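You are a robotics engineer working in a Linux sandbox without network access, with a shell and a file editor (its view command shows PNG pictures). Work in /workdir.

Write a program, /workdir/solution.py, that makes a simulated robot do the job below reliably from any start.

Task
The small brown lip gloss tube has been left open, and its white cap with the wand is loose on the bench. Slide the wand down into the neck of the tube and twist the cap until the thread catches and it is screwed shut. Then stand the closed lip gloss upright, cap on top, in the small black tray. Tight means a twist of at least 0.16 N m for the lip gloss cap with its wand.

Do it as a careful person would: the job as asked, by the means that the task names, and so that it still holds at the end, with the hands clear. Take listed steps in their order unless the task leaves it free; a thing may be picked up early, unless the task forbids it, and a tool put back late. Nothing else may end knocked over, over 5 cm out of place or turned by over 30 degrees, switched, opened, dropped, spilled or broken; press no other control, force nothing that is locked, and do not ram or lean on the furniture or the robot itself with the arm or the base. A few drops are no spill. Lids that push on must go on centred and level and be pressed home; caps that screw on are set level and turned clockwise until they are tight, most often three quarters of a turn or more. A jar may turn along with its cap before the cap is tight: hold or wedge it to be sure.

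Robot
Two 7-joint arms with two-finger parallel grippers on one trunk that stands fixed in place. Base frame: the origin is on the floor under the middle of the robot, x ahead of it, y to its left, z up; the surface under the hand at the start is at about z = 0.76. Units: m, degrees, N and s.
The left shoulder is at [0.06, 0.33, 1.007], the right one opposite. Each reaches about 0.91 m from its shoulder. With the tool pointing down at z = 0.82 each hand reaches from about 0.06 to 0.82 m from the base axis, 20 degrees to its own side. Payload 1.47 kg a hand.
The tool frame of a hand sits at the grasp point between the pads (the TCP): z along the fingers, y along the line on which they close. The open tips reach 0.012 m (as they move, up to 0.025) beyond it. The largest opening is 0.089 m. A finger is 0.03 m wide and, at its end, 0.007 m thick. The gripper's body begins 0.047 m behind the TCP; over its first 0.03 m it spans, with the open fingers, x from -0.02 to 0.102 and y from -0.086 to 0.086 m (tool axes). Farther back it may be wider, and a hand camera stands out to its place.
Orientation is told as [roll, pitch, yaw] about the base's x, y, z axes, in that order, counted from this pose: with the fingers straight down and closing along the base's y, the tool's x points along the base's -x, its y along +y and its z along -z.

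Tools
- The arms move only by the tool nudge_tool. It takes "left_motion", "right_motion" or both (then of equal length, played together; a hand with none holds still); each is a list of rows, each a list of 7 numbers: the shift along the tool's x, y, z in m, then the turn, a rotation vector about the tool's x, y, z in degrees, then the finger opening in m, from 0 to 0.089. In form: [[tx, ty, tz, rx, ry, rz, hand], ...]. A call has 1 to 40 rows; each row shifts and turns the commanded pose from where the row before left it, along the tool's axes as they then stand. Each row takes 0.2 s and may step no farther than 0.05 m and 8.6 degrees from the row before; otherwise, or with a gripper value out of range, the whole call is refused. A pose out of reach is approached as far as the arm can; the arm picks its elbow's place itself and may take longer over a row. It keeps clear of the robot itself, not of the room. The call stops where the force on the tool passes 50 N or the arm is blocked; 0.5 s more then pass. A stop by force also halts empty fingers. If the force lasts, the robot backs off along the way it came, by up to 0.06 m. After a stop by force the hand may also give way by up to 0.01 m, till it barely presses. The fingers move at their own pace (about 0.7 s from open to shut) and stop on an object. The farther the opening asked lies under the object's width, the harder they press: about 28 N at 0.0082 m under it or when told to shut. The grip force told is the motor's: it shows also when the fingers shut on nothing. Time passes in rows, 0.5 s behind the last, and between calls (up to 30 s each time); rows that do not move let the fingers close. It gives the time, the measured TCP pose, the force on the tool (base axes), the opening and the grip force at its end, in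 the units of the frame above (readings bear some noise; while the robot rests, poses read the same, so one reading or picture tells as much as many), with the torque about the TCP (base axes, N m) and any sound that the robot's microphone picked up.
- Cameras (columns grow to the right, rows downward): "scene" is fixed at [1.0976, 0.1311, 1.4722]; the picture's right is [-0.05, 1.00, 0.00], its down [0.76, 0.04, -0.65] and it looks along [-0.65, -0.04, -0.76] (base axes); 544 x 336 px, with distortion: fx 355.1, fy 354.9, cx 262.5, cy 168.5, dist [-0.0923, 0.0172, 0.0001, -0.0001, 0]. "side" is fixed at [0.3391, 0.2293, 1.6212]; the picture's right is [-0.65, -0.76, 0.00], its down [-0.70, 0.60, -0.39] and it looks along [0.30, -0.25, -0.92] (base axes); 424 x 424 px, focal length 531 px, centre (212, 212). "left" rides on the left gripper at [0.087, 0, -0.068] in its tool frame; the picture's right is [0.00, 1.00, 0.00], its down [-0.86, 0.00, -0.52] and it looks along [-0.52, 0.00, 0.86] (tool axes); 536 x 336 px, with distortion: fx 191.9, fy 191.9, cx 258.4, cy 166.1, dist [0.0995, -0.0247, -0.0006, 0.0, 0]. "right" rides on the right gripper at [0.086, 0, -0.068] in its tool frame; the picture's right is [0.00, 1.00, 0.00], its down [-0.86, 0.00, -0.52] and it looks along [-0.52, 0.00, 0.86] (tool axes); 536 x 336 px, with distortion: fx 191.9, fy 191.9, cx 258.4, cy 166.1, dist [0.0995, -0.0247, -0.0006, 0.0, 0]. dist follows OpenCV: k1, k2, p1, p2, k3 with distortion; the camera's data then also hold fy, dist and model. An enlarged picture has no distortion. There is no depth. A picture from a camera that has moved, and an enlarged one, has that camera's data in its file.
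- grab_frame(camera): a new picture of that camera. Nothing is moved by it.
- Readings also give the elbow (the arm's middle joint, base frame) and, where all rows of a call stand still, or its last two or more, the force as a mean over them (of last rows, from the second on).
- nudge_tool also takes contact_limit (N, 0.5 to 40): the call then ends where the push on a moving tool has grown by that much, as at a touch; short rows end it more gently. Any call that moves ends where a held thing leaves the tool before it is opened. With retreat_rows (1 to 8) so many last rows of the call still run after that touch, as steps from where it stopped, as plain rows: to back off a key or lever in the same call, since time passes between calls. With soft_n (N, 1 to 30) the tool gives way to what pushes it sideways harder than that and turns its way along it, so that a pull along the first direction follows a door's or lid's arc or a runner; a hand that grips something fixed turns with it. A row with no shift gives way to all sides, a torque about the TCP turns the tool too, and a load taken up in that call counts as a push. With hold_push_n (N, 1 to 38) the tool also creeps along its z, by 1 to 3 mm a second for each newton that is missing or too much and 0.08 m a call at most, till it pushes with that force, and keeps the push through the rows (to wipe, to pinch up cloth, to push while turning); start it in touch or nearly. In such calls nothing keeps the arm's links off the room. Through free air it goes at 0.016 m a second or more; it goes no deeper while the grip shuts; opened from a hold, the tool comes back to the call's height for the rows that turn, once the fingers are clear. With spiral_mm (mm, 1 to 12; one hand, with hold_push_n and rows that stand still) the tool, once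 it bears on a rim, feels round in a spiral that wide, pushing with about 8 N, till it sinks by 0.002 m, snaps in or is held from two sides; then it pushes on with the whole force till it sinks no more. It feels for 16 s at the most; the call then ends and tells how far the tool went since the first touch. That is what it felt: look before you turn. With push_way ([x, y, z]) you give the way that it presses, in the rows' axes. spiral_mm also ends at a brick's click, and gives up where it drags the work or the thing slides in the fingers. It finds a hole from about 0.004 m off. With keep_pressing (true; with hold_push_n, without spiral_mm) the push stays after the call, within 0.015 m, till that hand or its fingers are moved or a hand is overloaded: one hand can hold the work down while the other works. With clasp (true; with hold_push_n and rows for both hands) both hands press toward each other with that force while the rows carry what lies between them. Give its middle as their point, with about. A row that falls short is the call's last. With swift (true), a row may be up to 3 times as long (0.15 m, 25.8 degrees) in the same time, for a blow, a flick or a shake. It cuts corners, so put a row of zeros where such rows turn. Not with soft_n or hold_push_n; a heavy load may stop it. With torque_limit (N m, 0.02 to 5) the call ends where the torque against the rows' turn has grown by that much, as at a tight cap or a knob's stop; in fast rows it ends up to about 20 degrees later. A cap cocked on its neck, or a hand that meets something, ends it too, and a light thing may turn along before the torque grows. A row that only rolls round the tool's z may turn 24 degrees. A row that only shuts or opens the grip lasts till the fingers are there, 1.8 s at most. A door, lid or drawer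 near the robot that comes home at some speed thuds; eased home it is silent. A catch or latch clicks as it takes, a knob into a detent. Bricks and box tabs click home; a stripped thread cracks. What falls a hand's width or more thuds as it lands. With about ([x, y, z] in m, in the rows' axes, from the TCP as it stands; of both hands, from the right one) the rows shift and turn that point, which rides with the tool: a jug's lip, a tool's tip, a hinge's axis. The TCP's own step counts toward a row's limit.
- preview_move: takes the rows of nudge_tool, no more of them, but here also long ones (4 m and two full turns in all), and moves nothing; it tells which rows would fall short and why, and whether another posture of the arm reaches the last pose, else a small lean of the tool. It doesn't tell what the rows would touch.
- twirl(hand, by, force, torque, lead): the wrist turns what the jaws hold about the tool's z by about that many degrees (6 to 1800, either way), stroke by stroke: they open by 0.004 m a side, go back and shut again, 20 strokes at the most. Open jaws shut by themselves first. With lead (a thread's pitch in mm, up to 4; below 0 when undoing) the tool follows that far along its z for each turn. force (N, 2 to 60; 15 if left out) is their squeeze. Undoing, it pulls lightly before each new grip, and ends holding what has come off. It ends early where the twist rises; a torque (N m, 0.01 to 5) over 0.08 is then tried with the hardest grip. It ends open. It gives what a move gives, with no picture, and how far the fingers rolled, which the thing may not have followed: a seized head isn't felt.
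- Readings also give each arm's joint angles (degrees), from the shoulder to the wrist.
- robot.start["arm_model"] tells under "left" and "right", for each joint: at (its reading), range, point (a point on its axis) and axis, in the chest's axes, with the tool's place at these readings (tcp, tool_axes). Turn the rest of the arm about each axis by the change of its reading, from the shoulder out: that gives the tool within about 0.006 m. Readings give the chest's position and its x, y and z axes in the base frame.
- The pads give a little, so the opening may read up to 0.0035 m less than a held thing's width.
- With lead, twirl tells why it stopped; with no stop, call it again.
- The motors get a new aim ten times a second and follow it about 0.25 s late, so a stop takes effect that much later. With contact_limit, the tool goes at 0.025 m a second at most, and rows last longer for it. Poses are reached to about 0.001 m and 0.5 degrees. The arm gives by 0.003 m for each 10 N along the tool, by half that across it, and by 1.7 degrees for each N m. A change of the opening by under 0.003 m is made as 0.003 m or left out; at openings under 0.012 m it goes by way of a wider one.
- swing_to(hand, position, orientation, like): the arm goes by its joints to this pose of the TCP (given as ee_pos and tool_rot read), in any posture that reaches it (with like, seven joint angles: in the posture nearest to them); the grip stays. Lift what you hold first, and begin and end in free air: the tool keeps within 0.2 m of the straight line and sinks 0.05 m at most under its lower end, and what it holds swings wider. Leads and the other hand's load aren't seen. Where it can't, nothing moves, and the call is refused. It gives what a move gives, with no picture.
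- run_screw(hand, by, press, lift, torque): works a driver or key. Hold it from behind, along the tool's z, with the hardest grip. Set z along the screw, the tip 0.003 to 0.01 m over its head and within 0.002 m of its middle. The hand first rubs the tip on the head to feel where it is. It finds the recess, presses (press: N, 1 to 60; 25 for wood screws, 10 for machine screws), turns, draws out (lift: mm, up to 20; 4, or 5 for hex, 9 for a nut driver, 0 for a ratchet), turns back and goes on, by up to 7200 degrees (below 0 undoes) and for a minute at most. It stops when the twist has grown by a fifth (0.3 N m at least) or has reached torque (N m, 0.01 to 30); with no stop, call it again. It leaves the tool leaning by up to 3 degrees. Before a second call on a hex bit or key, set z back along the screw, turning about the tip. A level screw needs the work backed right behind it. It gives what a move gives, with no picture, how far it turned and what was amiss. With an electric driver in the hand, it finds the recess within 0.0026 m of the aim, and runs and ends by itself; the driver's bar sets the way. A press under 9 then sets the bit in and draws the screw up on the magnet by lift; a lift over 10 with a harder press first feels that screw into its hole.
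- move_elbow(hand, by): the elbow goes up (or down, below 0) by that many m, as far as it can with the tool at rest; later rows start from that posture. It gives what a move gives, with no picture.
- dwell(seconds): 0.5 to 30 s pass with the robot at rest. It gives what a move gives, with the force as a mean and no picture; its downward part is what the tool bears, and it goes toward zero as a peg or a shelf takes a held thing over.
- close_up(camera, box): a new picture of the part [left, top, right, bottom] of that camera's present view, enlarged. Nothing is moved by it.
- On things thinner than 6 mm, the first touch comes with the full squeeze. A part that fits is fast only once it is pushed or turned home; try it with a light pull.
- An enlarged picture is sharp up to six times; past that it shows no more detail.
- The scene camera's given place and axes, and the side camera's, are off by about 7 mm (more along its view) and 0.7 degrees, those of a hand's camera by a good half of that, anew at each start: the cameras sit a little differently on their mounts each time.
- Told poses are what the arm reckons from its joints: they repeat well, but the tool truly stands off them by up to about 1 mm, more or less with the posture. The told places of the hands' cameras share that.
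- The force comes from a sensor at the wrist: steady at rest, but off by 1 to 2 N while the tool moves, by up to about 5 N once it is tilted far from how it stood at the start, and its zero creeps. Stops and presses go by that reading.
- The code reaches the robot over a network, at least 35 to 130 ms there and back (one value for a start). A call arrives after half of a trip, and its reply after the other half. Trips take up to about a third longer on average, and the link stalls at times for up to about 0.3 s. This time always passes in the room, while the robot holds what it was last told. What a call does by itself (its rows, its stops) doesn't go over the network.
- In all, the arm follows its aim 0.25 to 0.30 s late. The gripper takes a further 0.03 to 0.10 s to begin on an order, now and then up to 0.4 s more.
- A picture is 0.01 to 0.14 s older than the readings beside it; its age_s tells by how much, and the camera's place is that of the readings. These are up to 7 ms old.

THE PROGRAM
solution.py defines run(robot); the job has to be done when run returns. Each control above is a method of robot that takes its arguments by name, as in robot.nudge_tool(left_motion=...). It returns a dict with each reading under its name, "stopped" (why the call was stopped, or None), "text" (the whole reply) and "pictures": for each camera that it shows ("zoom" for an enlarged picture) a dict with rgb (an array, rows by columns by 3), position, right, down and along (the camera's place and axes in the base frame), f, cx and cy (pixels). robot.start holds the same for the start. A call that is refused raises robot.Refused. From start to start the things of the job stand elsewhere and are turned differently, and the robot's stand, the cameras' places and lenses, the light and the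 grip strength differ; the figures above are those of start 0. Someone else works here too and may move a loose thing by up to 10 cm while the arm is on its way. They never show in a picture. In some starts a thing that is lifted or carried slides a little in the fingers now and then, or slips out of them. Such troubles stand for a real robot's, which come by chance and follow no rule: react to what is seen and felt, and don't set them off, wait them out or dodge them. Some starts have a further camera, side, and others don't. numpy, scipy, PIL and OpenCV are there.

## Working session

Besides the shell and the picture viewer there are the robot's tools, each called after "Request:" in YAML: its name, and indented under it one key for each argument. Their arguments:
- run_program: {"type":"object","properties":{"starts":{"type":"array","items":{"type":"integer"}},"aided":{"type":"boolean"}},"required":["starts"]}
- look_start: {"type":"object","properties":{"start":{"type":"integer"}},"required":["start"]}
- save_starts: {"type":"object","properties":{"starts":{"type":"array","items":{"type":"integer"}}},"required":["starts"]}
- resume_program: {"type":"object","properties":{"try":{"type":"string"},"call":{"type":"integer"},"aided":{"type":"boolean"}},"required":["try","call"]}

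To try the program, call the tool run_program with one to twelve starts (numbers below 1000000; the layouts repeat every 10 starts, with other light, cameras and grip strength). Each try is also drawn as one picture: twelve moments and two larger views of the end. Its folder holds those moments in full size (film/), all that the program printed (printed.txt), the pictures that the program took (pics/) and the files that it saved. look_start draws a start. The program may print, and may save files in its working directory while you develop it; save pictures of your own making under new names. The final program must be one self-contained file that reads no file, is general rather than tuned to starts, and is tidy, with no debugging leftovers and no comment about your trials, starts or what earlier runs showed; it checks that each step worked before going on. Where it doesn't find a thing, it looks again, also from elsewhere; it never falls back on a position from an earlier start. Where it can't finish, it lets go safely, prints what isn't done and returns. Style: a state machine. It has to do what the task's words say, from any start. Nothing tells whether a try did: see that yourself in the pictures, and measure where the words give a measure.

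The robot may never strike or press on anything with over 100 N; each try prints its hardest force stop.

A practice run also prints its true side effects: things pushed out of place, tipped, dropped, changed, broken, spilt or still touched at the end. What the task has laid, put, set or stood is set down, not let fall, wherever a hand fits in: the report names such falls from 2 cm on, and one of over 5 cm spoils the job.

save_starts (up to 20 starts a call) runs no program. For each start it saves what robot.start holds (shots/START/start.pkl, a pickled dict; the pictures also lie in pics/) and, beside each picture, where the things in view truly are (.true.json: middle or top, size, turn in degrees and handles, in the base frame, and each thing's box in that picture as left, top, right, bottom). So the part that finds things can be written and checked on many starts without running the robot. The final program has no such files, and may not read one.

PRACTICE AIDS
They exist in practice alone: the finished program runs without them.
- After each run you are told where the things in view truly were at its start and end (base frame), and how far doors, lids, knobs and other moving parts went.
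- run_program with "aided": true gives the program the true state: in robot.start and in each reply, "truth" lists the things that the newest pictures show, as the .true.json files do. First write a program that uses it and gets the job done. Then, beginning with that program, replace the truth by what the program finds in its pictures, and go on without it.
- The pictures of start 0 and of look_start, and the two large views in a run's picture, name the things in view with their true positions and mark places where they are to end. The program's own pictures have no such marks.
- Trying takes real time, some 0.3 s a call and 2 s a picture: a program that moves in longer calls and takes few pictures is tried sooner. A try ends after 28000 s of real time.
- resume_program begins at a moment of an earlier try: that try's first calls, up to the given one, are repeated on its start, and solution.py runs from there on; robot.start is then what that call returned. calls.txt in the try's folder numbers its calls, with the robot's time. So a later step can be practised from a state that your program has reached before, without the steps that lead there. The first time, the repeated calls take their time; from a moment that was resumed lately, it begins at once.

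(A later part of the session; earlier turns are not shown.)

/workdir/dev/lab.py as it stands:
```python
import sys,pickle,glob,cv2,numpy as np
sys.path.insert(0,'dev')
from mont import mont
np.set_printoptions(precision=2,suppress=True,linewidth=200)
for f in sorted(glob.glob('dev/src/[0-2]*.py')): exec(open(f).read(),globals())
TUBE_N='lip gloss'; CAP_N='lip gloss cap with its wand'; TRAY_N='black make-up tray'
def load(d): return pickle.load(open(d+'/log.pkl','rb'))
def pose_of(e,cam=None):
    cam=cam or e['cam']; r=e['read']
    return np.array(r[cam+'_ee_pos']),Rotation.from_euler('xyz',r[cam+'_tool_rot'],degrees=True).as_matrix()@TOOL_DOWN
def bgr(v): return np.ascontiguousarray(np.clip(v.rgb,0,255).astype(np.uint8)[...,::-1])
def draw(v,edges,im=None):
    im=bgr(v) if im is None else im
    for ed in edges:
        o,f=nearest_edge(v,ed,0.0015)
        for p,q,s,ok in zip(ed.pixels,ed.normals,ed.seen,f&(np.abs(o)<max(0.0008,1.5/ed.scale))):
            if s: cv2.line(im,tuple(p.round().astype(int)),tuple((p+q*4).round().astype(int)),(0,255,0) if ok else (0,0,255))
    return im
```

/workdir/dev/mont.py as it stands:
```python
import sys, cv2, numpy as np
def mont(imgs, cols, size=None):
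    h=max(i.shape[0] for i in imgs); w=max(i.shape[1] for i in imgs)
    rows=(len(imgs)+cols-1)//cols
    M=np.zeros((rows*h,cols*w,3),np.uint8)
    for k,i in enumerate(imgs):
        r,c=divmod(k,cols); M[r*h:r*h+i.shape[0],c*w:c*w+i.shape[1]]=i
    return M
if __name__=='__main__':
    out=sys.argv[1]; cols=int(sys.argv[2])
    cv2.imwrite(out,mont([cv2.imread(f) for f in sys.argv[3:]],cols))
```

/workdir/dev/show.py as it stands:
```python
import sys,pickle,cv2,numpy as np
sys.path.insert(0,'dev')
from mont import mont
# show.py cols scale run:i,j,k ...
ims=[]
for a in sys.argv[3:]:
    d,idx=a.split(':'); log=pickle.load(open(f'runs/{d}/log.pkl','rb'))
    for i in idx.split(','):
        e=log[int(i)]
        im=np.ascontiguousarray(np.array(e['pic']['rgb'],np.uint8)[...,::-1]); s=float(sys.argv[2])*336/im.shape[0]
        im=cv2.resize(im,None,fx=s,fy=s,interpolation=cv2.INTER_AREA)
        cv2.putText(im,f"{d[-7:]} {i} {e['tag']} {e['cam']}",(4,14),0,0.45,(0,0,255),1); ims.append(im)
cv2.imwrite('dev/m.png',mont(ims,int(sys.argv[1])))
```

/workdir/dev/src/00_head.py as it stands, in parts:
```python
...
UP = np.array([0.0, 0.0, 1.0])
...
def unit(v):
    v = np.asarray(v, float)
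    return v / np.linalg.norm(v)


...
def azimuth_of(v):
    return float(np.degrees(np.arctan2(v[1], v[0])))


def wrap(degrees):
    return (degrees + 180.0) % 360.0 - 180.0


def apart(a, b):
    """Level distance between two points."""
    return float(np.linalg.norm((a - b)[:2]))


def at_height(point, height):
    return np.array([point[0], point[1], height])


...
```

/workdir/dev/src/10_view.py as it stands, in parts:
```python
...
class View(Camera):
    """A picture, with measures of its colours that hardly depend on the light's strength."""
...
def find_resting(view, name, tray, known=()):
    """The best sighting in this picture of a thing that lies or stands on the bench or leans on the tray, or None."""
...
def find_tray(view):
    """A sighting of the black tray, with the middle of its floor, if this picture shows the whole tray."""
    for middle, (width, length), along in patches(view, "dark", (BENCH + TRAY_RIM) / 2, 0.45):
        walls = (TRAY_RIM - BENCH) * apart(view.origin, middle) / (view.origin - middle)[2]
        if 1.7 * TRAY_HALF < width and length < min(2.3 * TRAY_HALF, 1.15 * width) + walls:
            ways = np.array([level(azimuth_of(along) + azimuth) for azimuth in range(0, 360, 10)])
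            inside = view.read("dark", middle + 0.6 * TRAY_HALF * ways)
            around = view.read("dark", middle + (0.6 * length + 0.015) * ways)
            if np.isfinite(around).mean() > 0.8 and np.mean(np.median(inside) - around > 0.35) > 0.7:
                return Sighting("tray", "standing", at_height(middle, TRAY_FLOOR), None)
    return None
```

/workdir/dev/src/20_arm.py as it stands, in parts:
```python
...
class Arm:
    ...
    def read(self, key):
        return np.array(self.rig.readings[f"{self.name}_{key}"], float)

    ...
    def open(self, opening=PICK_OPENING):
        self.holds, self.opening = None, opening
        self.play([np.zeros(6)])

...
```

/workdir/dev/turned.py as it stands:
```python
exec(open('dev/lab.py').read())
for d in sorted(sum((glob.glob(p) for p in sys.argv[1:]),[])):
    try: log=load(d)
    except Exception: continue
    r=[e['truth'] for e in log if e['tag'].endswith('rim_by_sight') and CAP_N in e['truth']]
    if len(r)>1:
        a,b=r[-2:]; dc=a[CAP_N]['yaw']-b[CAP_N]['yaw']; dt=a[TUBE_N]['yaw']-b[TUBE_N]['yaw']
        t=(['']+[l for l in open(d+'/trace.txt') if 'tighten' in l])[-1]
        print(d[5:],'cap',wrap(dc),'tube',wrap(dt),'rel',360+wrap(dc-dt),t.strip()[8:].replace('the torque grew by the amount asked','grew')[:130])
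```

Request:
run_program:
  starts: [5,6,3,24]
  aided: true

```text
start 5: the program ran to its end; ended at 469 s after 412 calls; force stops 0; side effects: none; picture: runs/032_start5/film.png
truly, at the start (base frame, m): lip gloss middle [0.49, 0.02, 0.767], turned -90.0 degrees; black make-up tray top [0.581, -0.241, 0.763], turned -113.0 degrees; make-up tray middle [0.581, -0.241, 0.772], turned -113.0 degrees; lip gloss cap with its wand middle [0.509, -0.1, 0.767], turned -90.0 degrees; lipstick cap middle [0.838, 0.006, 0.806], turned 174.0 degrees; lipstick cap middle [0.837, -0.019, 0.816], turned 172.0 degrees; slim lipstick cap middle [0.836, -0.043, 0.828], turned 170.0 degrees; rubber mallet middle [0.78, -0.535, 0.789], turned 2.0 degrees; lipstick cap middle [0.862, 0.003, 0.808], turned 169.0 degrees; eye pencil middle [0.819, -0.118, 0.835], turned -89.0 degrees; lipstick cap middle [0.863, -0.023, 0.814], turned 176.0 degrees
truly, at the end (base frame, m): lip gloss middle [0.584, -0.254, 0.794], turned -11.0 degrees; black make-up tray top [0.585, -0.248, 0.763], turned -110.0 degrees; lip gloss cap with its wand middle [0.584, -0.254, 0.807], turned 167.0 degrees; make-up tray middle [0.585, -0.248, 0.772], turned -110.0 degrees; lipstick cap middle [0.838, 0.006, 0.806], turned 174.0 degrees; lipstick cap middle [0.837, -0.019, 0.816], turned 172.0 degrees; slim lipstick cap middle [0.836, -0.043, 0.828], turned 170.0 degrees; eye pencil middle [0.819, -0.118, 0.835], turned -89.0 degrees; lipstick cap middle [0.862, 0.003, 0.808], turned 169.0 degrees; lipstick cap middle [0.863, -0.023, 0.814], turned 176.0 degrees; blue lip balm cap middle [0.893, -0.001, 0.804], turned 172.0 degrees; concealer stick cap middle [0.922,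 -0.025, 0.835], turned 172.0 degrees
truly, parts that move: compact lid turns from 0 (shut) to 130 (open) degrees: -0 at the start, -0 to -0 on the way, -0 at the end
take_wand: the tube slipped out of the left hand
set_down: CHAOS drop over the tray
set_down: CHAOS drop over the tray
take_tube: the right hand shut to 0.0 mm
set_down: CHAOS drop over the tray
The lip gloss is screwed shut and stands in the tray.

start 6: the program ran to its end; ended at 608 s after 427 calls; force stops 0; side effects: none; picture: runs/032_start6/film.png
truly, at the start (base frame, m): lip gloss middle [0.54, 0.12, 0.767], turned -90.0 degrees; black make-up tray top [0.658, -0.136, 0.763], turned 47.0 degrees; lip gloss cap with its wand middle [0.559, 0.0, 0.767], turned -90.0 degrees; make-up tray middle [0.658, -0.136, 0.772], turned 47.0 degrees
truly, at the end (base frame, m): lip gloss middle [0.656, -0.137, 0.794], turned -64.0 degrees; black make-up tray top [0.658, -0.136, 0.763], turned 47.0 degrees; lip gloss cap with its wand middle [0.656, -0.137, 0.807], turned 50.0 degrees; make-up tray middle [0.658, -0.136, 0.772], turned 47.0 degrees; eye pencil middle [0.869, -0.018, 0.835], turned -89.0 degrees; lip crayon middle [0.894, -0.017, 0.827], turned -91.0 degrees; slim lipstick cap middle [0.886, 0.057, 0.828], turned 170.0 degrees; blusher brush middle [0.914, -0.021, 0.833], turned -89.0 degrees; lipstick cap middle [0.887, 0.081, 0.816], turned 172.0 degrees; lipstick cap middle [0.888, 0.106, 0.806], turned 174.0 degrees; lipstick cap middle [0.913, 0.077, 0.814], turned 176.0 degrees; liner brush middle [0.945, -0.034, 0.847], turned -89.0 degrees; lipstick cap middle [0.912, 0.102, 0.808], turned 169.0 degrees; lipstick middle [0.912, 0.102, 0.79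], turned 169.0 degrees
    twist_to ('tighten', True, ('None', 450.0), '): the torque grew by the amount asked; th', 1, (19.8, 19.9))
    twist_to ('tighten', False, ('None', 450.0), '', 11, (19.9, 19.8))
    twist_to ('tighten', True, ('None', 450.0), '): the torque grew by the amount asked; th', 12, (19.7, 20.0))
set_down: CHAOS drop over the tray
set_down: CHAOS drop over the tray
set_down: CHAOS drop over the tray
The lip gloss is screwed shut and stands in the tray.

start 3: the program ran to its end; ended at 923 s after 929 calls; force stops 0; side effects: makeup tray was pushed out of place; picture: runs/032_start3/film.png
truly, at the start (base frame, m): lip gloss middle [0.49, 0.02, 0.767], turned -90.0 degrees; black make-up tray top [0.597, -0.216, 0.763], turned -71.0 degrees; make-up tray middle [0.597, -0.216, 0.772], turned -71.0 degrees; lip gloss cap with its wand middle [0.509, -0.1, 0.767], turned -90.0 degrees; eye pencil middle [0.819, -0.118, 0.835], turned -89.0 degrees; lipstick cap middle [0.838, 0.006, 0.806], turned 174.0 degrees; lipstick cap middle [0.837, -0.019, 0.816], turned 172.0 degrees; slim lipstick cap middle [0.836, -0.043, 0.828], turned 170.0 degrees; lipstick cap middle [0.862, 0.003, 0.808], turned 169.0 degrees; blusher brush middle [0.864, -0.121, 0.833], turned -89.0 degrees; lipstick cap middle [0.863, -0.023, 0.814], turned 176.0 degrees; liner brush middle [0.895, -0.134, 0.847], turned -89.0 degrees; blue lip balm cap middle [0.893, -0.001, 0.804], turned 172.0 degrees; mini mascara cap with its wand middle [0.887, -0.026, 0.796], turned 172.0 degrees
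truly, at the end (base frame, m): lip gloss middle [0.509, -0.243, 0.771], turned -161.0 degrees; black make-up tray top [0.545, -0.238, 0.763], turned -71.0 degrees; lip gloss cap with its wand middle [0.513, -0.255, 0.771], turned 19.0 degrees; make-up tray middle [0.545, -0.238, 0.772], turned -71.0 degrees; side hook middle [0.824, 0.475, 0.815], turned 108.0 degrees; eye pencil middle [0.819, -0.118, 0.835], turned -89.0 degrees; side hook middle [0.851, 0.482, 0.815], turned 108.0 degrees; side hook middle [0.897, 0.5, 0.811], turned -75.0 degrees; plastic tube middle [0.915, 0.486, 0.813], turned 106.0 degrees; rubber mallet middle [0.78, -0.535, 0.789], turned 2.0 degrees; plastic tube middle [0.894, 0.535, 0.813], turned -75.0 degrees; plastic tube middle [0.906, 0.506, 0.802], turned 107.0 degrees; side hook middle [0.91, 0.52, 0.816], turned -168.0 degrees; plastic tube middle [0.897, 0.529, 0.802], turned 106.0 degrees; plastic tube middle [0.904, 0.518, 0.802], turned -76.0 degrees; shelf tray middle [0.929, 0.495, 0.811], turned 16.0 degrees
take_tube: the tube slipped out of the left hand
insert_wand: the wand slipped out of the right hand
take_wand: the tube slipped out of the left hand
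size_up: the tube slipped out of the left hand
take_stock: the wand slipped out of the right hand
size_up: the tube slipped out of the left hand
set_down: CHAOS drop over the tray
set_down: CHAOS drop over the tray
set_down: CHAOS drop over the tray
take_tube: the right hand shut to 0.0 mm
take_tube: the right hand shut to 0.0 mm
take_tube: the right hand shut to 16.0 mm
take_tube: the left hand shut to 16.0 mm
take_tube: the lip gloss is no longer where it was seen
take_tube: the lip gloss is not to be made out from near
Not done: the lip gloss is not seen to stand in the tray.

start 24: the program ran to its end; ended at 506 s after 400 calls; force stops 0; side effects: none; picture: runs/032_start24/film.png
truly, at the start (base frame, m): lip gloss middle [0.49, 0.07, 0.767], turned -90.0 degrees; black make-up tray top [0.711, -0.216, 0.763], turned 123.0 degrees; make-up tray middle [0.711, -0.216, 0.772], turned 123.0 degrees; lip gloss cap with its wand middle [0.509, -0.05, 0.767], turned -90.0 degrees; eye pencil middle [0.819, -0.068, 0.835], turned -89.0 degrees; lip crayon middle [0.844, -0.067, 0.827], turned -91.0 degrees; blusher brush middle [0.864, -0.071, 0.833], turned -89.0 degrees; liner brush middle [0.895, -0.084, 0.847], turned -89.0 degrees; slim lipstick cap middle [0.836, 0.007, 0.828], turned 170.0 degrees; lipstick cap middle [0.837, 0.031, 0.816], turned 172.0 degrees; lipstick cap middle [0.838, 0.056, 0.806], turned 174.0 degrees; rubber mallet middle [0.78, -0.485, 0.789], turned 2.0 degrees
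truly, at the end (base frame, m): lip gloss middle [0.723, -0.209, 0.794], turned -133.0 degrees; black make-up tray top [0.712, -0.212, 0.763], turned 119.0 degrees; lip gloss cap with its wand middle [0.723, -0.209, 0.807], turned -18.0 degrees; make-up tray middle [0.712, -0.212, 0.772], turned 119.0 degrees; eye pencil middle [0.819, -0.068, 0.835], turned -89.0 degrees; lip crayon middle [0.844, -0.067, 0.827], turned -91.0 degrees; blusher brush middle [0.864, -0.071, 0.833], turned -89.0 degrees; liner brush middle [0.895, -0.084, 0.847], turned -89.0 degrees; slim lipstick cap middle [0.836, 0.007, 0.828], turned 170.0 degrees; slim lipstick middle [0.836, 0.007, 0.8], turned 170.0 degrees; lipstick cap middle [0.837, 0.031, 0.816], turned 172.0 degrees; lipstick cap middle [0.838, 0.056, 0.806], turned 174.0 degrees; lipstick cap middle [0.863, 0.027, 0.814], turned 176.0 degrees; lipstick cap middle [0.862, 0.053, 0.808], turned 169.0 degrees; rubber mallet middle [0.78, -0.485, 0.789], turned 2.0 degrees; eyebrow brush middle [0.956, -0.083, 0.825], turned -95.0 degrees
truly, parts that move: compact lid turns from 0 (shut) to 130 (open) degrees: -0 at the start, -0 to -0 on the way, -0 at the end
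screw_shut: the cap sits on the mouth, not on the thread
set_down: CHAOS drop over the tray
set_down: CHAOS drop over the tray
set_down: CHAOS drop over the tray
The lip gloss is screwed shut and stands in the tray.
```

```bash
cd /workdir; python3 dev/turned.py 'runs/032_*'; for s in 6 24; do cut -c1-190 runs/032_start$s/trace.txt | grep -v "^   fit" | awk '/insert_wand/{p=1} p' | head -70; done
```

```text
032_start24 cap 5.0 tube 18.0 rel 347.0 
032_start3 cap -13.0 tube 0.0 rel 347.0 
032_start5 cap -11.0 tube 0.0 rel 349.0 
032_start6 cap 35.0 tube 46.0 rel 349.0  ('tighten', True, ('None', 450.0), '): grew; th', 12, (19.7, 20.0))
[72s pic36] insert_wand l[13, 43, 4, 126, -40, -80, 5] r[8, 26, 2, 149, -41, -86, 3]
   tip-mouth [-0.18  2.48 17.62] lean 0.2 0.2
   tip-mouth [-0.27 -0.97 12.25] lean 0.5 0.4
   tip-mouth [0.84 0.5  8.08] lean 0.7 0.6
   tip-mouth [-0.16  0.39  4.69] lean 0.7 0.2
    rim_by_touch 54.0
    rim_by_touch 54.0
[88s pic44] screw_shut l[13, 43, 4, 126, -40, -80, 5] r[10, 28, 4, 142, -36, -80, 4]
    rim_by_sight 54.3
    twist_to ('tighten', True, ('None', 450.0), '): the torque grew by the amount asked; th', 1, (19.8, 19.9))
    twist_to ('tighten', False, ('None', 450.0), '', 11, (19.9, 19.8))
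    twist_to ('tighten', True, ('None', 450.0), '): the torque grew by the amount asked; th', 12, (19.7, 20.0))
    rim_by_sight 50.7
[266s pic46] take_over l[13, 43, 4, 126, -40, -80, 5] r[25, 29, 12, 65, -5, 86, 3]
    > take_standing r 
[275s pic46] set_down l[9, 39, 1, 138, -46, -87, 2] r[21, 5, 11, 130, -8, 1, 7]
    locate_tray (array([ 656.13, -137.13,  763.  ]), 47)
set_down: CHAOS drop over the tray
[284s pic47] take_stock l[8, 22, -4, 142, -56, -70, 14] r[34, 16, -20, 128, -19, 2, 15]
[297s pic47] take_tube l[12, 0, -12, 108, 0, 57, 0] r[2, 0, -2, 107, 0, 58, 0]
    look_closer ('lip gloss', 'lying', array([ 614.31, -197.11,  766.8 ]))
    > grab r {'tube': ([0.606, -0.205, 0.767], 90), 'cap': ([0.597, -0.214, 0.767], 90)}
    sink 0.762 tips [ 599.3 -212.1  762.4] [227.  90.  -0.]
[319s pic61] put_by l[12, 0, -12, 108, 0, 57, 0] r[18, 20, -7, 103, 3, 58, 143]
    > lay_down r 
[340s pic64] take_tube l[12, 0, -12, 108, 0, 57, 0] r[-3, 0, 3, 108, 0, 57, 0]
    look_closer ('lip gloss', 'lying', array([511.13,  -0.46, 766.8 ]))
    > pick l 
[359s pic80] size_up l[31, 20, 6, 102, -2, 58, 38] r[-3, 0, 3, 108, 0, 57, 0]
[373s pic82] take_over l[30, 45, -15, 124, -35, -87, 15] r[19, 27, -10, 149, -39, -89, 6]
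    > take_standing r 
[384s pic82] set_down l[26, 41, -17, 136, -41, -94, 11] r[32, 5, 0, 130, 0, 0, 1]
    locate_tray (array([ 654.74, -135.36,  763.  ]), 83)
set_down: CHAOS drop over the tray
[395s pic83] take_stock l[27, 25, -24, 141, -55, -76, 20] r[13, 23, 6, 122, -4, -5, 6]
[411s pic83] take_tube l[-17, 0, 17, 108, 0, 57, 0] r[8, 0, -8, 108, 0, 57, 0]
    look_closer ('lip gloss', 'standing', array([ 650.77, -107.23,  825.  ]))
    > take_standing r 
[433s pic88] set_down l[-17, 0, 17, 108, 0, 57, 0] r[19, 19, 2, 128, 4, -12, -4]
    locate_tray (array([ 655.  , -136.75,  763.  ]), 89)
set_down: CHAOS drop over the tray
[444s pic89] take_stock l[38, 28, -35, 140, -53, -80, 23] r[4, 25, 13, 133, -5, -32, 3]
[459s pic89] take_tube l[-28, 0, 28, 108, 0, 57, 0] r[2, 0, -3, 107, 0, 58, 0]
    look_closer ('lip gloss', 'leaning', array([ 672.42, -122.51,  766.8 ]))
    > grab r {'tube': ([0.666, -0.127, 0.794], 0), 'cap': ([0.666, -0.127, 0.807], 0)}
    sink 0.762 tips [ 667.2 -126.8  774.9] [209.  90.  -0.]
[492s pic94] put_by l[-28, 0, 28, 108, 0, 57, 0] r[25, 37, -9, 76, 6, 67, 166]
    > lay_down r 
[512s pic97] take_tube l[-28, 0, 28, 108, 0, 57, 0] r[-4, 0, 4, 108, 0, 57, 0]
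    look_closer ('lip gloss', 'standing', array([530.49,   1.33, 825.  ]))
    > take_standing l 
[532s pic101] put_by l[60, 14, -34, 137, -38, -18, 36] r[-4, 0, 4, 108, 0, 57, 0]
    > lay_down l 
[551s pic104] take_tube l[-20, 0, 20, 108, 0, 57, 0] r[-4, 0, 4, 108, 0, 57, 0]
    look_closer ('lip gloss', 'lying', array([484.39, -18.84, 766.8 ]))
    > pick l 
[569s pic110] size_up l[5, 23, 39, 104, -16, 59, 47] r[-4, 0, 4, 108, 0, 57, 0]
[582s pic112] take_over l[32, 45, -17, 124, -35, -88, 17] r[25, 27, -16, 148, -39, -90, 9]
    > take_standing r 
[593s pic112] set_down l[24, 41, -16, 135, -42, -94, 11] r[24, 4, 9, 130, -4, 1, 3]
    locate_tray (array([ 654.63, -135.7 ,  763.  ]), 113)
    dark left 1.0
[608s pic116] check_result l[26, 25, -23, 140, -56, -76, 19] r[28, -4, -8, 150, 5, -11, -4]
    locate_tray (array([ 653.88, -136.38,  763.  ]), 118)
The lip gloss is screwed shut and stands in the tray.
[79s pic37] insert_wand l[35, 46, -21, 124, -34, -88, 19] r[14, 26, -5, 149, -40, -88, 4]
   tip-mouth [ 1.62 -1.09 21.29] lean 1.1 1.9
   tip-mouth [-0.3   0.13 12.14] lean 1.5 1.7
   tip-mouth [ 0.74 -0.16  7.19] lean 1.7 0.4
   tip-mouth [-0.7   0.29  5.57] lean 2.0 0.3
   tip-mouth [ 0.16 -0.45  5.74] lean 2.1 0.3
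    rim_by_touch 60.3
    rim_by_touch 60.0
[115s pic47] screw_shut l[35, 46, -21, 124, -34, -88, 19] r[15, 27, 0, 142, -35, -81, 6]
    rim_by_sight 58.7
screw_shut: the cap sits on the mouth, not on the thread
[115s pic48] take_stock l[35, 46, -21, 124, -34, -88, 19] r[15, 27, 0, 142, -35, -81, 6]
[123s pic48] size_up l[35, 46, -21, 124, -34, -88, 19] r[6, 0, -6, 108, 0, 57, -1]
[131s pic52] lift_cap l[36, 44, -22, 126, -35, -86, 19] r[24, 27, -15, 148, -39, -90, 9]
    rim_by_sight 54.3
[138s pic53] insert_wand l[36, 44, -22, 126, -35, -86, 19] r[27, 31, -9, 131, -31, -77, 13]
   tip-mouth [-3.7   0.34 25.27] lean 0.8 3.1
   tip-mouth [ 0.07 -0.7  12.91] lean 0.8 0.2
   tip-mouth [0.13 0.02 6.82] lean 0.9 0.9
    rim_by_touch 54.8
    rim_by_touch 54.8
[153s pic59] screw_shut l[36, 44, -22, 126, -35, -86, 19] r[26, 33, -11, 139, -32, -89, 9]
    rim_by_sight 54.1
    rim_by_sight 50.3
[202s pic61] take_over l[36, 44, -22, 126, -35, -86, 19] r[25, 28, 12, 67, -6, 86, 3]
    > take_standing r 
[212s pic61] set_down l[30, 40, -22, 138, -41, -93, 14] r[21, 5, 11, 130, -8, 0, 6]
    locate_tray (array([ 712.59, -220.42,  763.  ]), 63)
set_down: CHAOS drop over the tray
[223s pic63] take_stock l[32, 26, -29, 141, -53, -78, 20] r[38, 36, -30, 124, 0, -34, 6]
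[237s pic63] take_tube l[-24, 0, 24, 108, 0, 57, 0] r[10, 0, -10, 108, 0, 57, 0]
    look_closer ('lip gloss', 'leaning', array([ 718.32, -218.94,  766.8 ]))
    > grab r {'tube': ([0.706, -0.216, 0.778], 75), 'cap': ([0.695, -0.211, 0.782], 75)}
    sink 0.762 tips [ 707.8 -216.   766.7] [156.  90.   0.]
[263s pic77] put_by l[-24, 0, 24, 108, 0, 57, 0] r[4, 42, 10, 68, -7, 70, -142]
    > lay_down r 
[285s pic80] take_tube l[-24, 0, 24, 108, 0, 57, 0] r[23, 0, -23, 108, 0, 57, 0]
    look_closer ('lip gloss', 'lying', array([521.48,  -2.02, 766.8 ]))
    > pick l 
[303s pic86] size_up l[5, 26, 36, 99, -17, 60, 48] r[23, 0, -23, 108, 0, 57, 0]
[317s pic88] take_over l[38, 47, -25, 124, -32, -90, 22] r[-17, 28, 27, 151, -42, -79, -7]
    > take_standing r 
[329s pic88] set_down l[27, 42, -18, 136, -41, -95, 12] r[52, 5, -18, 130, 12, 0, -10]
    locate_tray (array([ 713.79, -216.16,  763.  ]), 90)
set_down: CHAOS drop over the tray
[340s pic90] take_stock l[28, 25, -25, 141, -54, -77, 20] r[41, 29, -29, 118, 31, -2, -25]
[354s pic90] take_tube l[-19, 0, 19, 107, 0, 58, 0] r[5, 0, -5, 108, 0, 57, 0]
    look_closer ('lip gloss', 'lying', array([ 660.48, -221.03,  766.8 ]))
    > grab r {'tube': ([0.642, -0.232, 0.783], 109), 'cap': ([0.632, -0.237, 0.778], 109)}
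    sink 0.762 tips [ 651.2 -226.3  786.8] [207.  90.  -0.]
[377s pic104] put_by l[-19, 0, 19, 107, 0, 58, 0] r[22, 29, -15, 89, 8, 62, 158]
    > lay_down r 
[396s pic107] take_tube l[-19, 0, 19, 108, 0, 57, 0] r[1, 1, -1, 107, 0, 58, 0]
    look_closer ('lip gloss', 'lying', array([533.42,  12.16, 766.8 ]))
    > pick l 
[414s pic113] size_up l[8, 26, 31, 98, -15, 60, 41] r[1, 1, -1, 107, 0, 58, 0]
[430s pic115] take_over l[39, 47, -26, 124, -32, -90, 22] r[23, 27, -14, 148, -40, -89, 8]
    > take_standing r 
[441s pic115] set_down l[27, 42, -18, 136, -41, -95, 12] r[32, 5, 1, 130, 2, 0, -2]
    locate_tray (array([ 714.  , -216.33,  763.  ]), 117)
set_down: CHAOS drop over the tray
[454s pic117] take_stock l[29, 25, -26, 141, -54, -76, 20] r[18, 31, -5, 119, 4, -21, 0]
[468s pic117] take_tube l[-21, 0, 21, 107, 0, 57, 0] r[8, 0, -8, 108, 0, 57, 0]
    look_closer ('lip gloss', 'standing', array([ 726.53, -193.53,  825.  ]))
    > take_standing r 
[488s pic140] set_down l[-21, 0, 21, 108, 0, 57, 0] r[12, 26, 0, 116, 2, -8, -2]
    locate_tray (array([ 715.24, -210.11,  763.  ]), 141)
    dark left 0.86
[506s pic144] check_result l[44, 30, -42, 140, -51, -83, 26] r[4, 3, 6, 142, -1, -11, 1]
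    locate_tray (array([ 716.52, -212.87,  763.  ]), 146)
```

```bash
cd /workdir; for s in 5 3; do cut -c1-150 runs/032_start$s/trace.txt | grep -v "^   fit" | awk '/CHAOS/{p=1} p' | grep -E "CHAOS|>|sink|look_closer|take_tube:|locate"; echo; done
```

```text
set_down: CHAOS drop over the tray
    look_closer ('lip gloss', 'standing', array([ 566.9 , -221.78,  825.  ]))
    > take_standing r 
    locate_tray (array([ 577.16, -246.42,  763.  ]), 81)
set_down: CHAOS drop over the tray
    look_closer ('lip gloss', 'lying', array([ 568.26, -268.51,  766.8 ]))
    > grab r {'tube': ([0.581, -0.266, 0.779], 73), 'cap': ([0.593, -0.264, 0.783], 73)}
    sink 0.762 tips [ 575.9 -265.9  786.3] [177.  90.  -0.]
    > rake r {'tube': ([0.583, -0.267, 0.779], 73), 'cap': ([0.595, -0.268, 0.783], 73)}
    sink 0.78 tips [ 577.  -243.9  779.5] [177.  90.   0.]
    sink 0.762 tips [ 575.8 -266.4  778.5] [177.  90.   0.]
    sink 0.762 tips [ 577.3 -245.2  779.8] [177.  90.   0.]
take_tube: the right hand shut to 0.0 mm
    look_closer ('lip gloss', 'lying', array([ 562.28, -242.44,  766.8 ]))
    > grab r {'tube': ([0.573, -0.238, 0.771], 90), 'cap': ([0.585, -0.235, 0.771], 90)}
    sink 0.762 tips [ 574.3 -237.3  766.5] [200.  90.   0.]
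    > lay_down r 
    look_closer ('lip gloss', 'lying', array([541.04,  -0.49, 766.8 ]))
    > pick l 
    > take_standing r 
    locate_tray (array([ 580.11, -253.61,  763.  ]), 130)
set_down: CHAOS drop over the tray
    look_closer ('lip gloss', 'standing', array([ 548.99, -244.03,  825.  ]))
    > take_standing r 
    locate_tray (array([ 580.13, -253.28,  763.  ]), 154)
    locate_tray (array([ 580.05, -254.52,  763.  ]), 159)

set_down: CHAOS drop over the tray
    look_closer ('lip gloss', 'standing', array([ 601.32, -249.13,  825.  ]))
    > take_standing r 
    locate_tray (array([ 596.57, -214.51,  763.  ]), 212)
set_down: CHAOS drop over the tray
    look_closer ('lip gloss', 'standing', array([ 609.07, -215.11,  825.  ]))
    > take_standing r 
    locate_tray (array([ 596.76, -215.23,  763.  ]), 236)
set_down: CHAOS drop over the tray
    look_closer ('lip gloss', 'leaning', array([ 580.52, -230.15,  766.8 ]))
    > grab r {'tube': ([0.58, -0.226, 0.779], 74), 'cap': ([0.587, -0.236, 0.783], 74)}
    sink 0.762 tips [ 575.1 -221.8  786.2] [124.  90.   0.]
    > rake r {'tube': ([0.583, -0.223, 0.779], 74), 'cap': ([0.587, -0.234, 0.782], 74)}
    sink 0.78 tips [ 593.7 -209.6  789.5] [124.  90.  -0.]
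    sink 0.762 tips [ 574.9 -221.6  790.4] [124.  90.  -0.]
    sink 0.762 tips [ 591.8 -210.2  783.3] [124.  90.  -0.]
take_tube: the right hand shut to 0.0 mm
    look_closer ('lip gloss', 'leaning', array([ 566.51, -234.32,  766.8 ]))
    > grab r {'tube': ([0.568, -0.231, 0.778], 75), 'cap': ([0.569, -0.243, 0.782], 75)}
    sink 0.762 tips [ 566.8 -215.   786.4] [-83.  90.  -0.]
    > rake r {'tube': ([0.568, -0.231, 0.778], 75), 'cap': ([0.569, -0.243, 0.782], 75)}
    sink 0.78 tips [ 587.8 -212.4  785. ] [-82.  90.  -0.]
    sink 0.762 tips [ 566.2 -215.6  785.9] [-82.  90.  -0.]
    sink 0.762 tips [ 587.2 -212.8  766.4] [-82.  90.  -0.]
take_tube: the right hand shut to 0.0 mm
    look_closer ('lip gloss', 'lying', array([ 545.08, -219.42,  766.8 ]))
    > grab r {'tube': ([0.547, -0.232, 0.778], 75), 'cap': ([0.551, -0.244, 0.781], 75)}
    sink 0.762 tips [ 553.5 -255.8  766.6] [108.  90.  -0.]
    > rake r {'tube': ([0.547, -0.232, 0.778], 75), 'cap': ([0.551, -0.244, 0.782], 75)}
    sink 0.78 tips [ 532.4 -263.2  779.6] [108.  90.  -0.]
    sink 0.762 tips [ 553.2 -256.2  766.5] [108.  90.  -0.]
    sink 0.762 tips [ 534.1 -262.7  766.3] [108.  90.  -0.]
take_tube: the right hand shut to 16.0 mm
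    look_closer ('lip gloss', 'lying', array([ 526.43, -226.47,  766.8 ]))
    > grab l {'tube': ([0.528, -0.239, 0.778], 75), 'cap': ([0.532, -0.25, 0.781], 75)}
    sink 0.762 tips [ 520.7 -218.4  767.6] [109.  96.  -2.]
    > rake l {'tube': ([0.528, -0.237, 0.778], 75), 'cap': ([0.532, -0.248, 0.782], 75)}
    sink 0.78 tips [ 499.6 -226.   779.9] [109.  97.  -2.]
    sink 0.762 tips [ 520.8 -218.3  767.3] [109.  96.  -2.]
    sink 0.762 tips [ 501.4 -225.6  767.2] [109.  97.  -2.]
take_tube: the left hand shut to 16.0 mm
    look_closer ('lip gloss', 'lying', array([ 508.81, -234.21,  766.8 ]))
    > grab l {'tube': ([0.509, -0.243, 0.771], 90), 'cap': ([0.513, -0.255, 0.771], 90)}
take_tube: the lip gloss is no longer where it was seen
take_tube: the lip gloss is not to be made out from near
```

```bash
cd /workdir; cat > dev/q.py <<'E'
exec(open('dev/lab.py').read())
for d in sorted(glob.glob('runs/032_*')):
    log=load(d)
    print(d,[(i,e['tag'].split(':')[1][:6],e['cam'][0],e['truth'][TUBE_N]['tilt']) for i,e in enumerate(log) if e['tag'].split(':')[1] in('look_closer','grab')  and apart(np.array(e['truth'][TUBE_N]['centre']),np.array(e['truth'][TRAY_N]['top']))<0.08])
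print(log[-1]['truth'])
E
python3 dev/q.py
```

```text
runs/032_start24 [(75, 'look_c', 'r', 75), (76, 'grab', 'r', 75), (102, 'look_c', 'r', 109), (103, 'grab', 'r', 109), (139, 'look_c', 'r', 0)]
runs/032_start3 [(209, 'look_c', 'r', 0), (210, 'look_c', 'r', 0), (234, 'look_c', 'r', 0), (248, 'look_c', 'r', 74), (249, 'grab', 'r', 74), (262, 'look_c', 'r', 75), (263, 'grab', 'r', 75), (276, 'look_c', 'r', 75), (277, 'grab', 'r', 75), (290, 'look_c', 'l', 75), (291, 'grab', 'l', 75), (395, 'look_c', 'l', 90), (396, 'look_c', 'l', 90), (397, 'grab', 'l', 90), (430, 'look_c', 'r', 90), (431, 'look_c', 'r', 90), (432, 'look_c', 'r', 90), (433, 'look_c', 'r', 90), (434, 'look_c', 'r', 90)]
runs/032_start5 [(77, 'look_c', 'r', 0), (78, 'look_c', 'r', 0), (79, 'look_c', 'r', 0), (100, 'look_c', 'r', 73), (101, 'grab', 'r', 73), (114, 'look_c', 'r', 90), (115, 'grab', 'r', 90), (152, 'look_c', 'r', 0)]
runs/032_start6 [(85, 'look_c', 'r', 0), (86, 'look_c', 'r', 0), (87, 'look_c', 'r', 0), (91, 'look_c', 'r', 0), (92, 'look_c', 'r', 0), (93, 'grab', 'r', 0)]
{'lip gloss': {'name': 'lip gloss', 'centre': [0.656, -0.137, 0.794], 'size': [0.014, 0.014, 0.061], 'yaw': -64.0, 'tilt': 0, 'foot_top_z': [0.764, 0.825]}, 'black make-up tray': {'name': 'black make-up tray', 'top': [0.658, -0.136, 0.763], 'size': [0.08, 0.08], 'yaw': 47.0}, 'lip gloss cap with its wand': {'name': 'lip gloss cap with its wand', 'centre': [0.656, -0.137, 0.807], 'size': [0.014, 0.014, 0.074], 'yaw': 50.0, 'tilt': 0, 'foot_top_z': [0.77, 0.844]}}
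```

```bash
cd /workdir; python3 dev/show.py 3 1.0 032_start3:248,249,263,277,291,396,397,430,433 032_start24:76,103 032_start5:101,115 032_start6:91,92
```

```text
(no output)
```

View /workdir/dev/m.png

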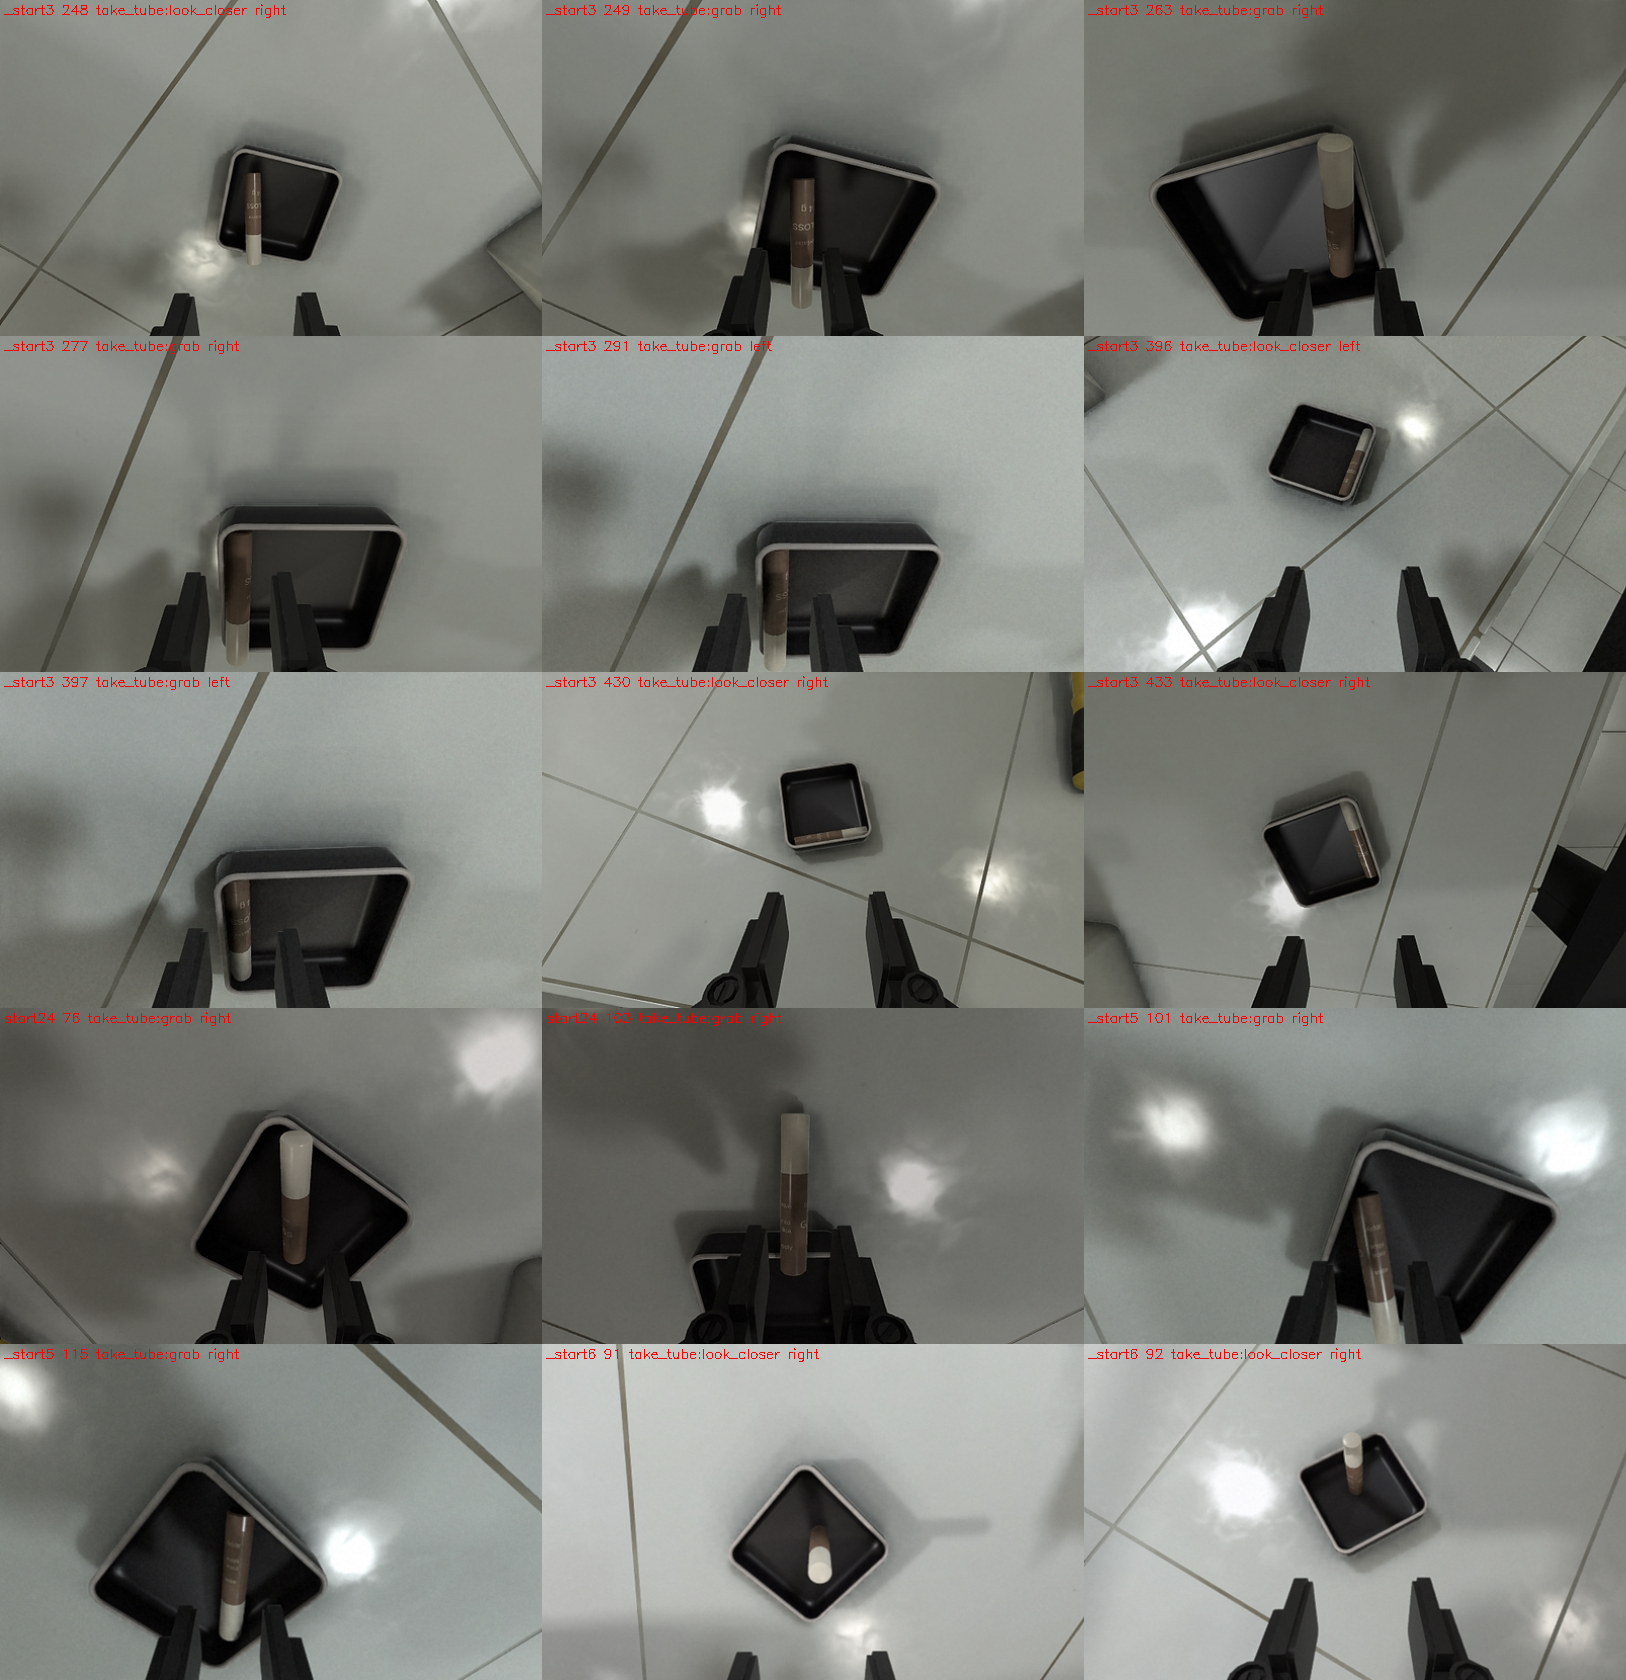

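```bash
cd /workdir; cat > dev/intray.py <<'E'
exec(open('dev/lab.py').read())
_f=fit_rod; SC=[]
def fit_rod(view,parts,guess,spans,*a,**k):
    r,s=_f(view,parts,guess,spans,*a,**k); SC.append(('S' if guess.up[2]>0.9 else 'L')+''.join(f'{min(9,int(x*10))}' for x in s)); return r,s
for d in sorted(sum((glob.glob(p) for p in sys.argv[1:]),[])):
    log=load(d)
    for i,e in enumerate(log):
        if e['tag'].split(':')[1] not in('look_closer','grab'): continue
        T=e['truth']; c=np.array(T[TUBE_N]['centre']); cap=np.array(T[CAP_N]['centre']); tray=np.array(T[TRAY_N]['top'])
        if apart(c,tray)>0.08 or np.linalg.norm(c-cap)>0.02: continue
        v=View(e['pic']); v.origin=v.origin+pose_of(e)[1]@e['shift'][e['cam']]
        SC.clear(); s=find_resting(v,'lip gloss',tray); t=find_tray(v)
        up=unit(cap-c); msg=''
        if s and not s.stands and T[TUBE_N]['tilt']>20:
            u=unit(at_height(up,0)); dd=(s.middle-c)*1000; msg=f"al {dd@u:.0f} lat {dd@np.cross(UP,u):.0f} ang {wrap(2*(azimuth_of(s.rod.up)-azimuth_of(u)))/2:.0f}"
        print(d[9:],i,e['tag'][-4:],T[TUBE_N]['tilt'],s and s.posture,msg,' '.join(SC),'| tray',t and ((t.middle-tray)[:2]*1000).round(), t and t.rod and round(wrap(4*(azimuth_of(t.rod.up)-T[TRAY_N]['yaw']))/4))
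E
sed -i 's/return Sighting("tray", "standing", at_height(middle, TRAY_FLOOR), None)/return Sighting("tray", "standing", at_height(middle, TRAY_FLOOR), Rod(middle, along))/' dev/src/10_view.py; python3 dev/intray.py 'runs/032_*'
```

```text
start24 75 oser 75 leaning al -12 lat -2 ang 2 L30 L50 S20 L73 L70 L73 L80 | tray [ 3. -1.] 0
start24 76 grab 75 leaning al -16 lat -2 ang 0 L64 L31 S81 L64 L41 S91 | tray None None
start24 102 oser 109 lying al -21 lat -2 ang 1 L92 L97 L92 L97 | tray None None
start24 103 grab 109 leaning al -25 lat 0 ang -0 L51 L56 S70 L52 L56 S80 | tray None None
start24 139 oser 0 standing  S97 S97 | tray [ 4. -2.] 0
start3 209 oser 0 standing  S98 | tray [ 0. -3.] 1
start3 210 oser 0 standing  S88 | tray [-3.  0.] 0
start3 234 oser 0 standing  S97 S97 | tray [-3.  0.] 0
start3 248 oser 74 leaning al 4 lat -2 ang -1 L93 L95 L93 L94 | tray [-1. -6.] 0
start3 249 grab 74 leaning al 9 lat -1 ang -1 L53 L65 S61 L43 L65 S61 | tray None None
start3 262 oser 75 leaning al 3 lat -2 ang 0 L91 L94 L91 L91 | tray [-2. -4.] 1
start3 263 grab 75 leaning al -16 lat -0 ang 2 L40 L75 S50 L40 L75 S50 | tray None None
start3 276 oser 75 leaning al -10 lat 2 ang 1 L90 L94 L80 L94 | tray [-1. -1.] -1
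start3 277 grab 75 leaning al 12 lat -1 ang -0 L63 L64 S60 L73 L64 S70 | tray None None
start3 290 oser 75 leaning al -7 lat 3 ang -2 L90 L94 L90 L93 | tray None None
start3 291 grab 75 leaning al 14 lat -2 ang -2 L52 L63 S60 S21 | tray None None
start3 395 oser 90 leaning al -7 lat 2 ang -1 L90 L93 L90 L93 | tray None None
start3 396 oser 90 leaning al -3 lat 3 ang 1 L90 L95 S11 L90 L94 S11 | tray [-5. -2.] -1
start3 397 grab 90 leaning al 6 lat -2 ang 0 L42 L63 S30 S52 | tray None None
start3 430 oser 90 leaning al -6 lat 2 ang 0 L51 L63 L50 L63 | tray [-3.  0.] 0
start3 431 oser 90 leaning al -9 lat 2 ang 1 L90 L93 L90 L93 S62 | tray [ 0. -1.] -1
start3 432 oser 90 leaning al -6 lat 2 ang 1 L50 L63 L40 L53 | tray [-3.  0.] 0
start3 433 oser 90 leaning al -9 lat 2 ang 0 L90 L93 L90 L93 | tray [ 0. -0.] 0
start3 434 oser 90 leaning al -6 lat 2 ang 1 L50 L53 L50 L53 | tray [-3.  0.] 0
start5 77 oser 0 standing  S97 S97 | tray [-0. -2.] 0
start5 78 oser 0 None  S95 S95 | tray [-0. -5.] 0
start5 79 oser 0 None  S96 L20 L23 S10 S96 | tray [-2. -2.] 0
start5 100 oser 73 leaning al -11 lat -1 ang -3 L75 L60 L74 L70 | tray [-1. -5.] 0
start5 101 grab 73 leaning al 9 lat -1 ang -5 L34 L52 S61 S61 L51 L42 S61 | tray None None
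start5 114 oser 90 lying al -11 lat -2 ang 1 L85 L90 L95 L90 | tray [-3. -3.] 0
start5 115 grab 90 lying al -5 lat 0 ang 1 L86 L53 S64 L86 L53 S64 | tray None None
start5 152 oser 0 None  S96 | tray [-1. -5.] 0
start6 85 oser 0 None  S93 S93 | tray [-1. -5.] 0
start6 86 oser 0 standing  S97 S97 | tray [1. 0.] 0
start6 87 oser 0 standing  S97 S98 | tray [ 1. -2.] 0
start6 91 oser 0 None  S95 S95 | tray [-2. -4.] 0
start6 92 oser 0 leaning  S95 S96 | tray [2. 1.] 0
start6 93 grab 0 leaning  L63 L30 S95 L63 L30 S95 | tray None None
```

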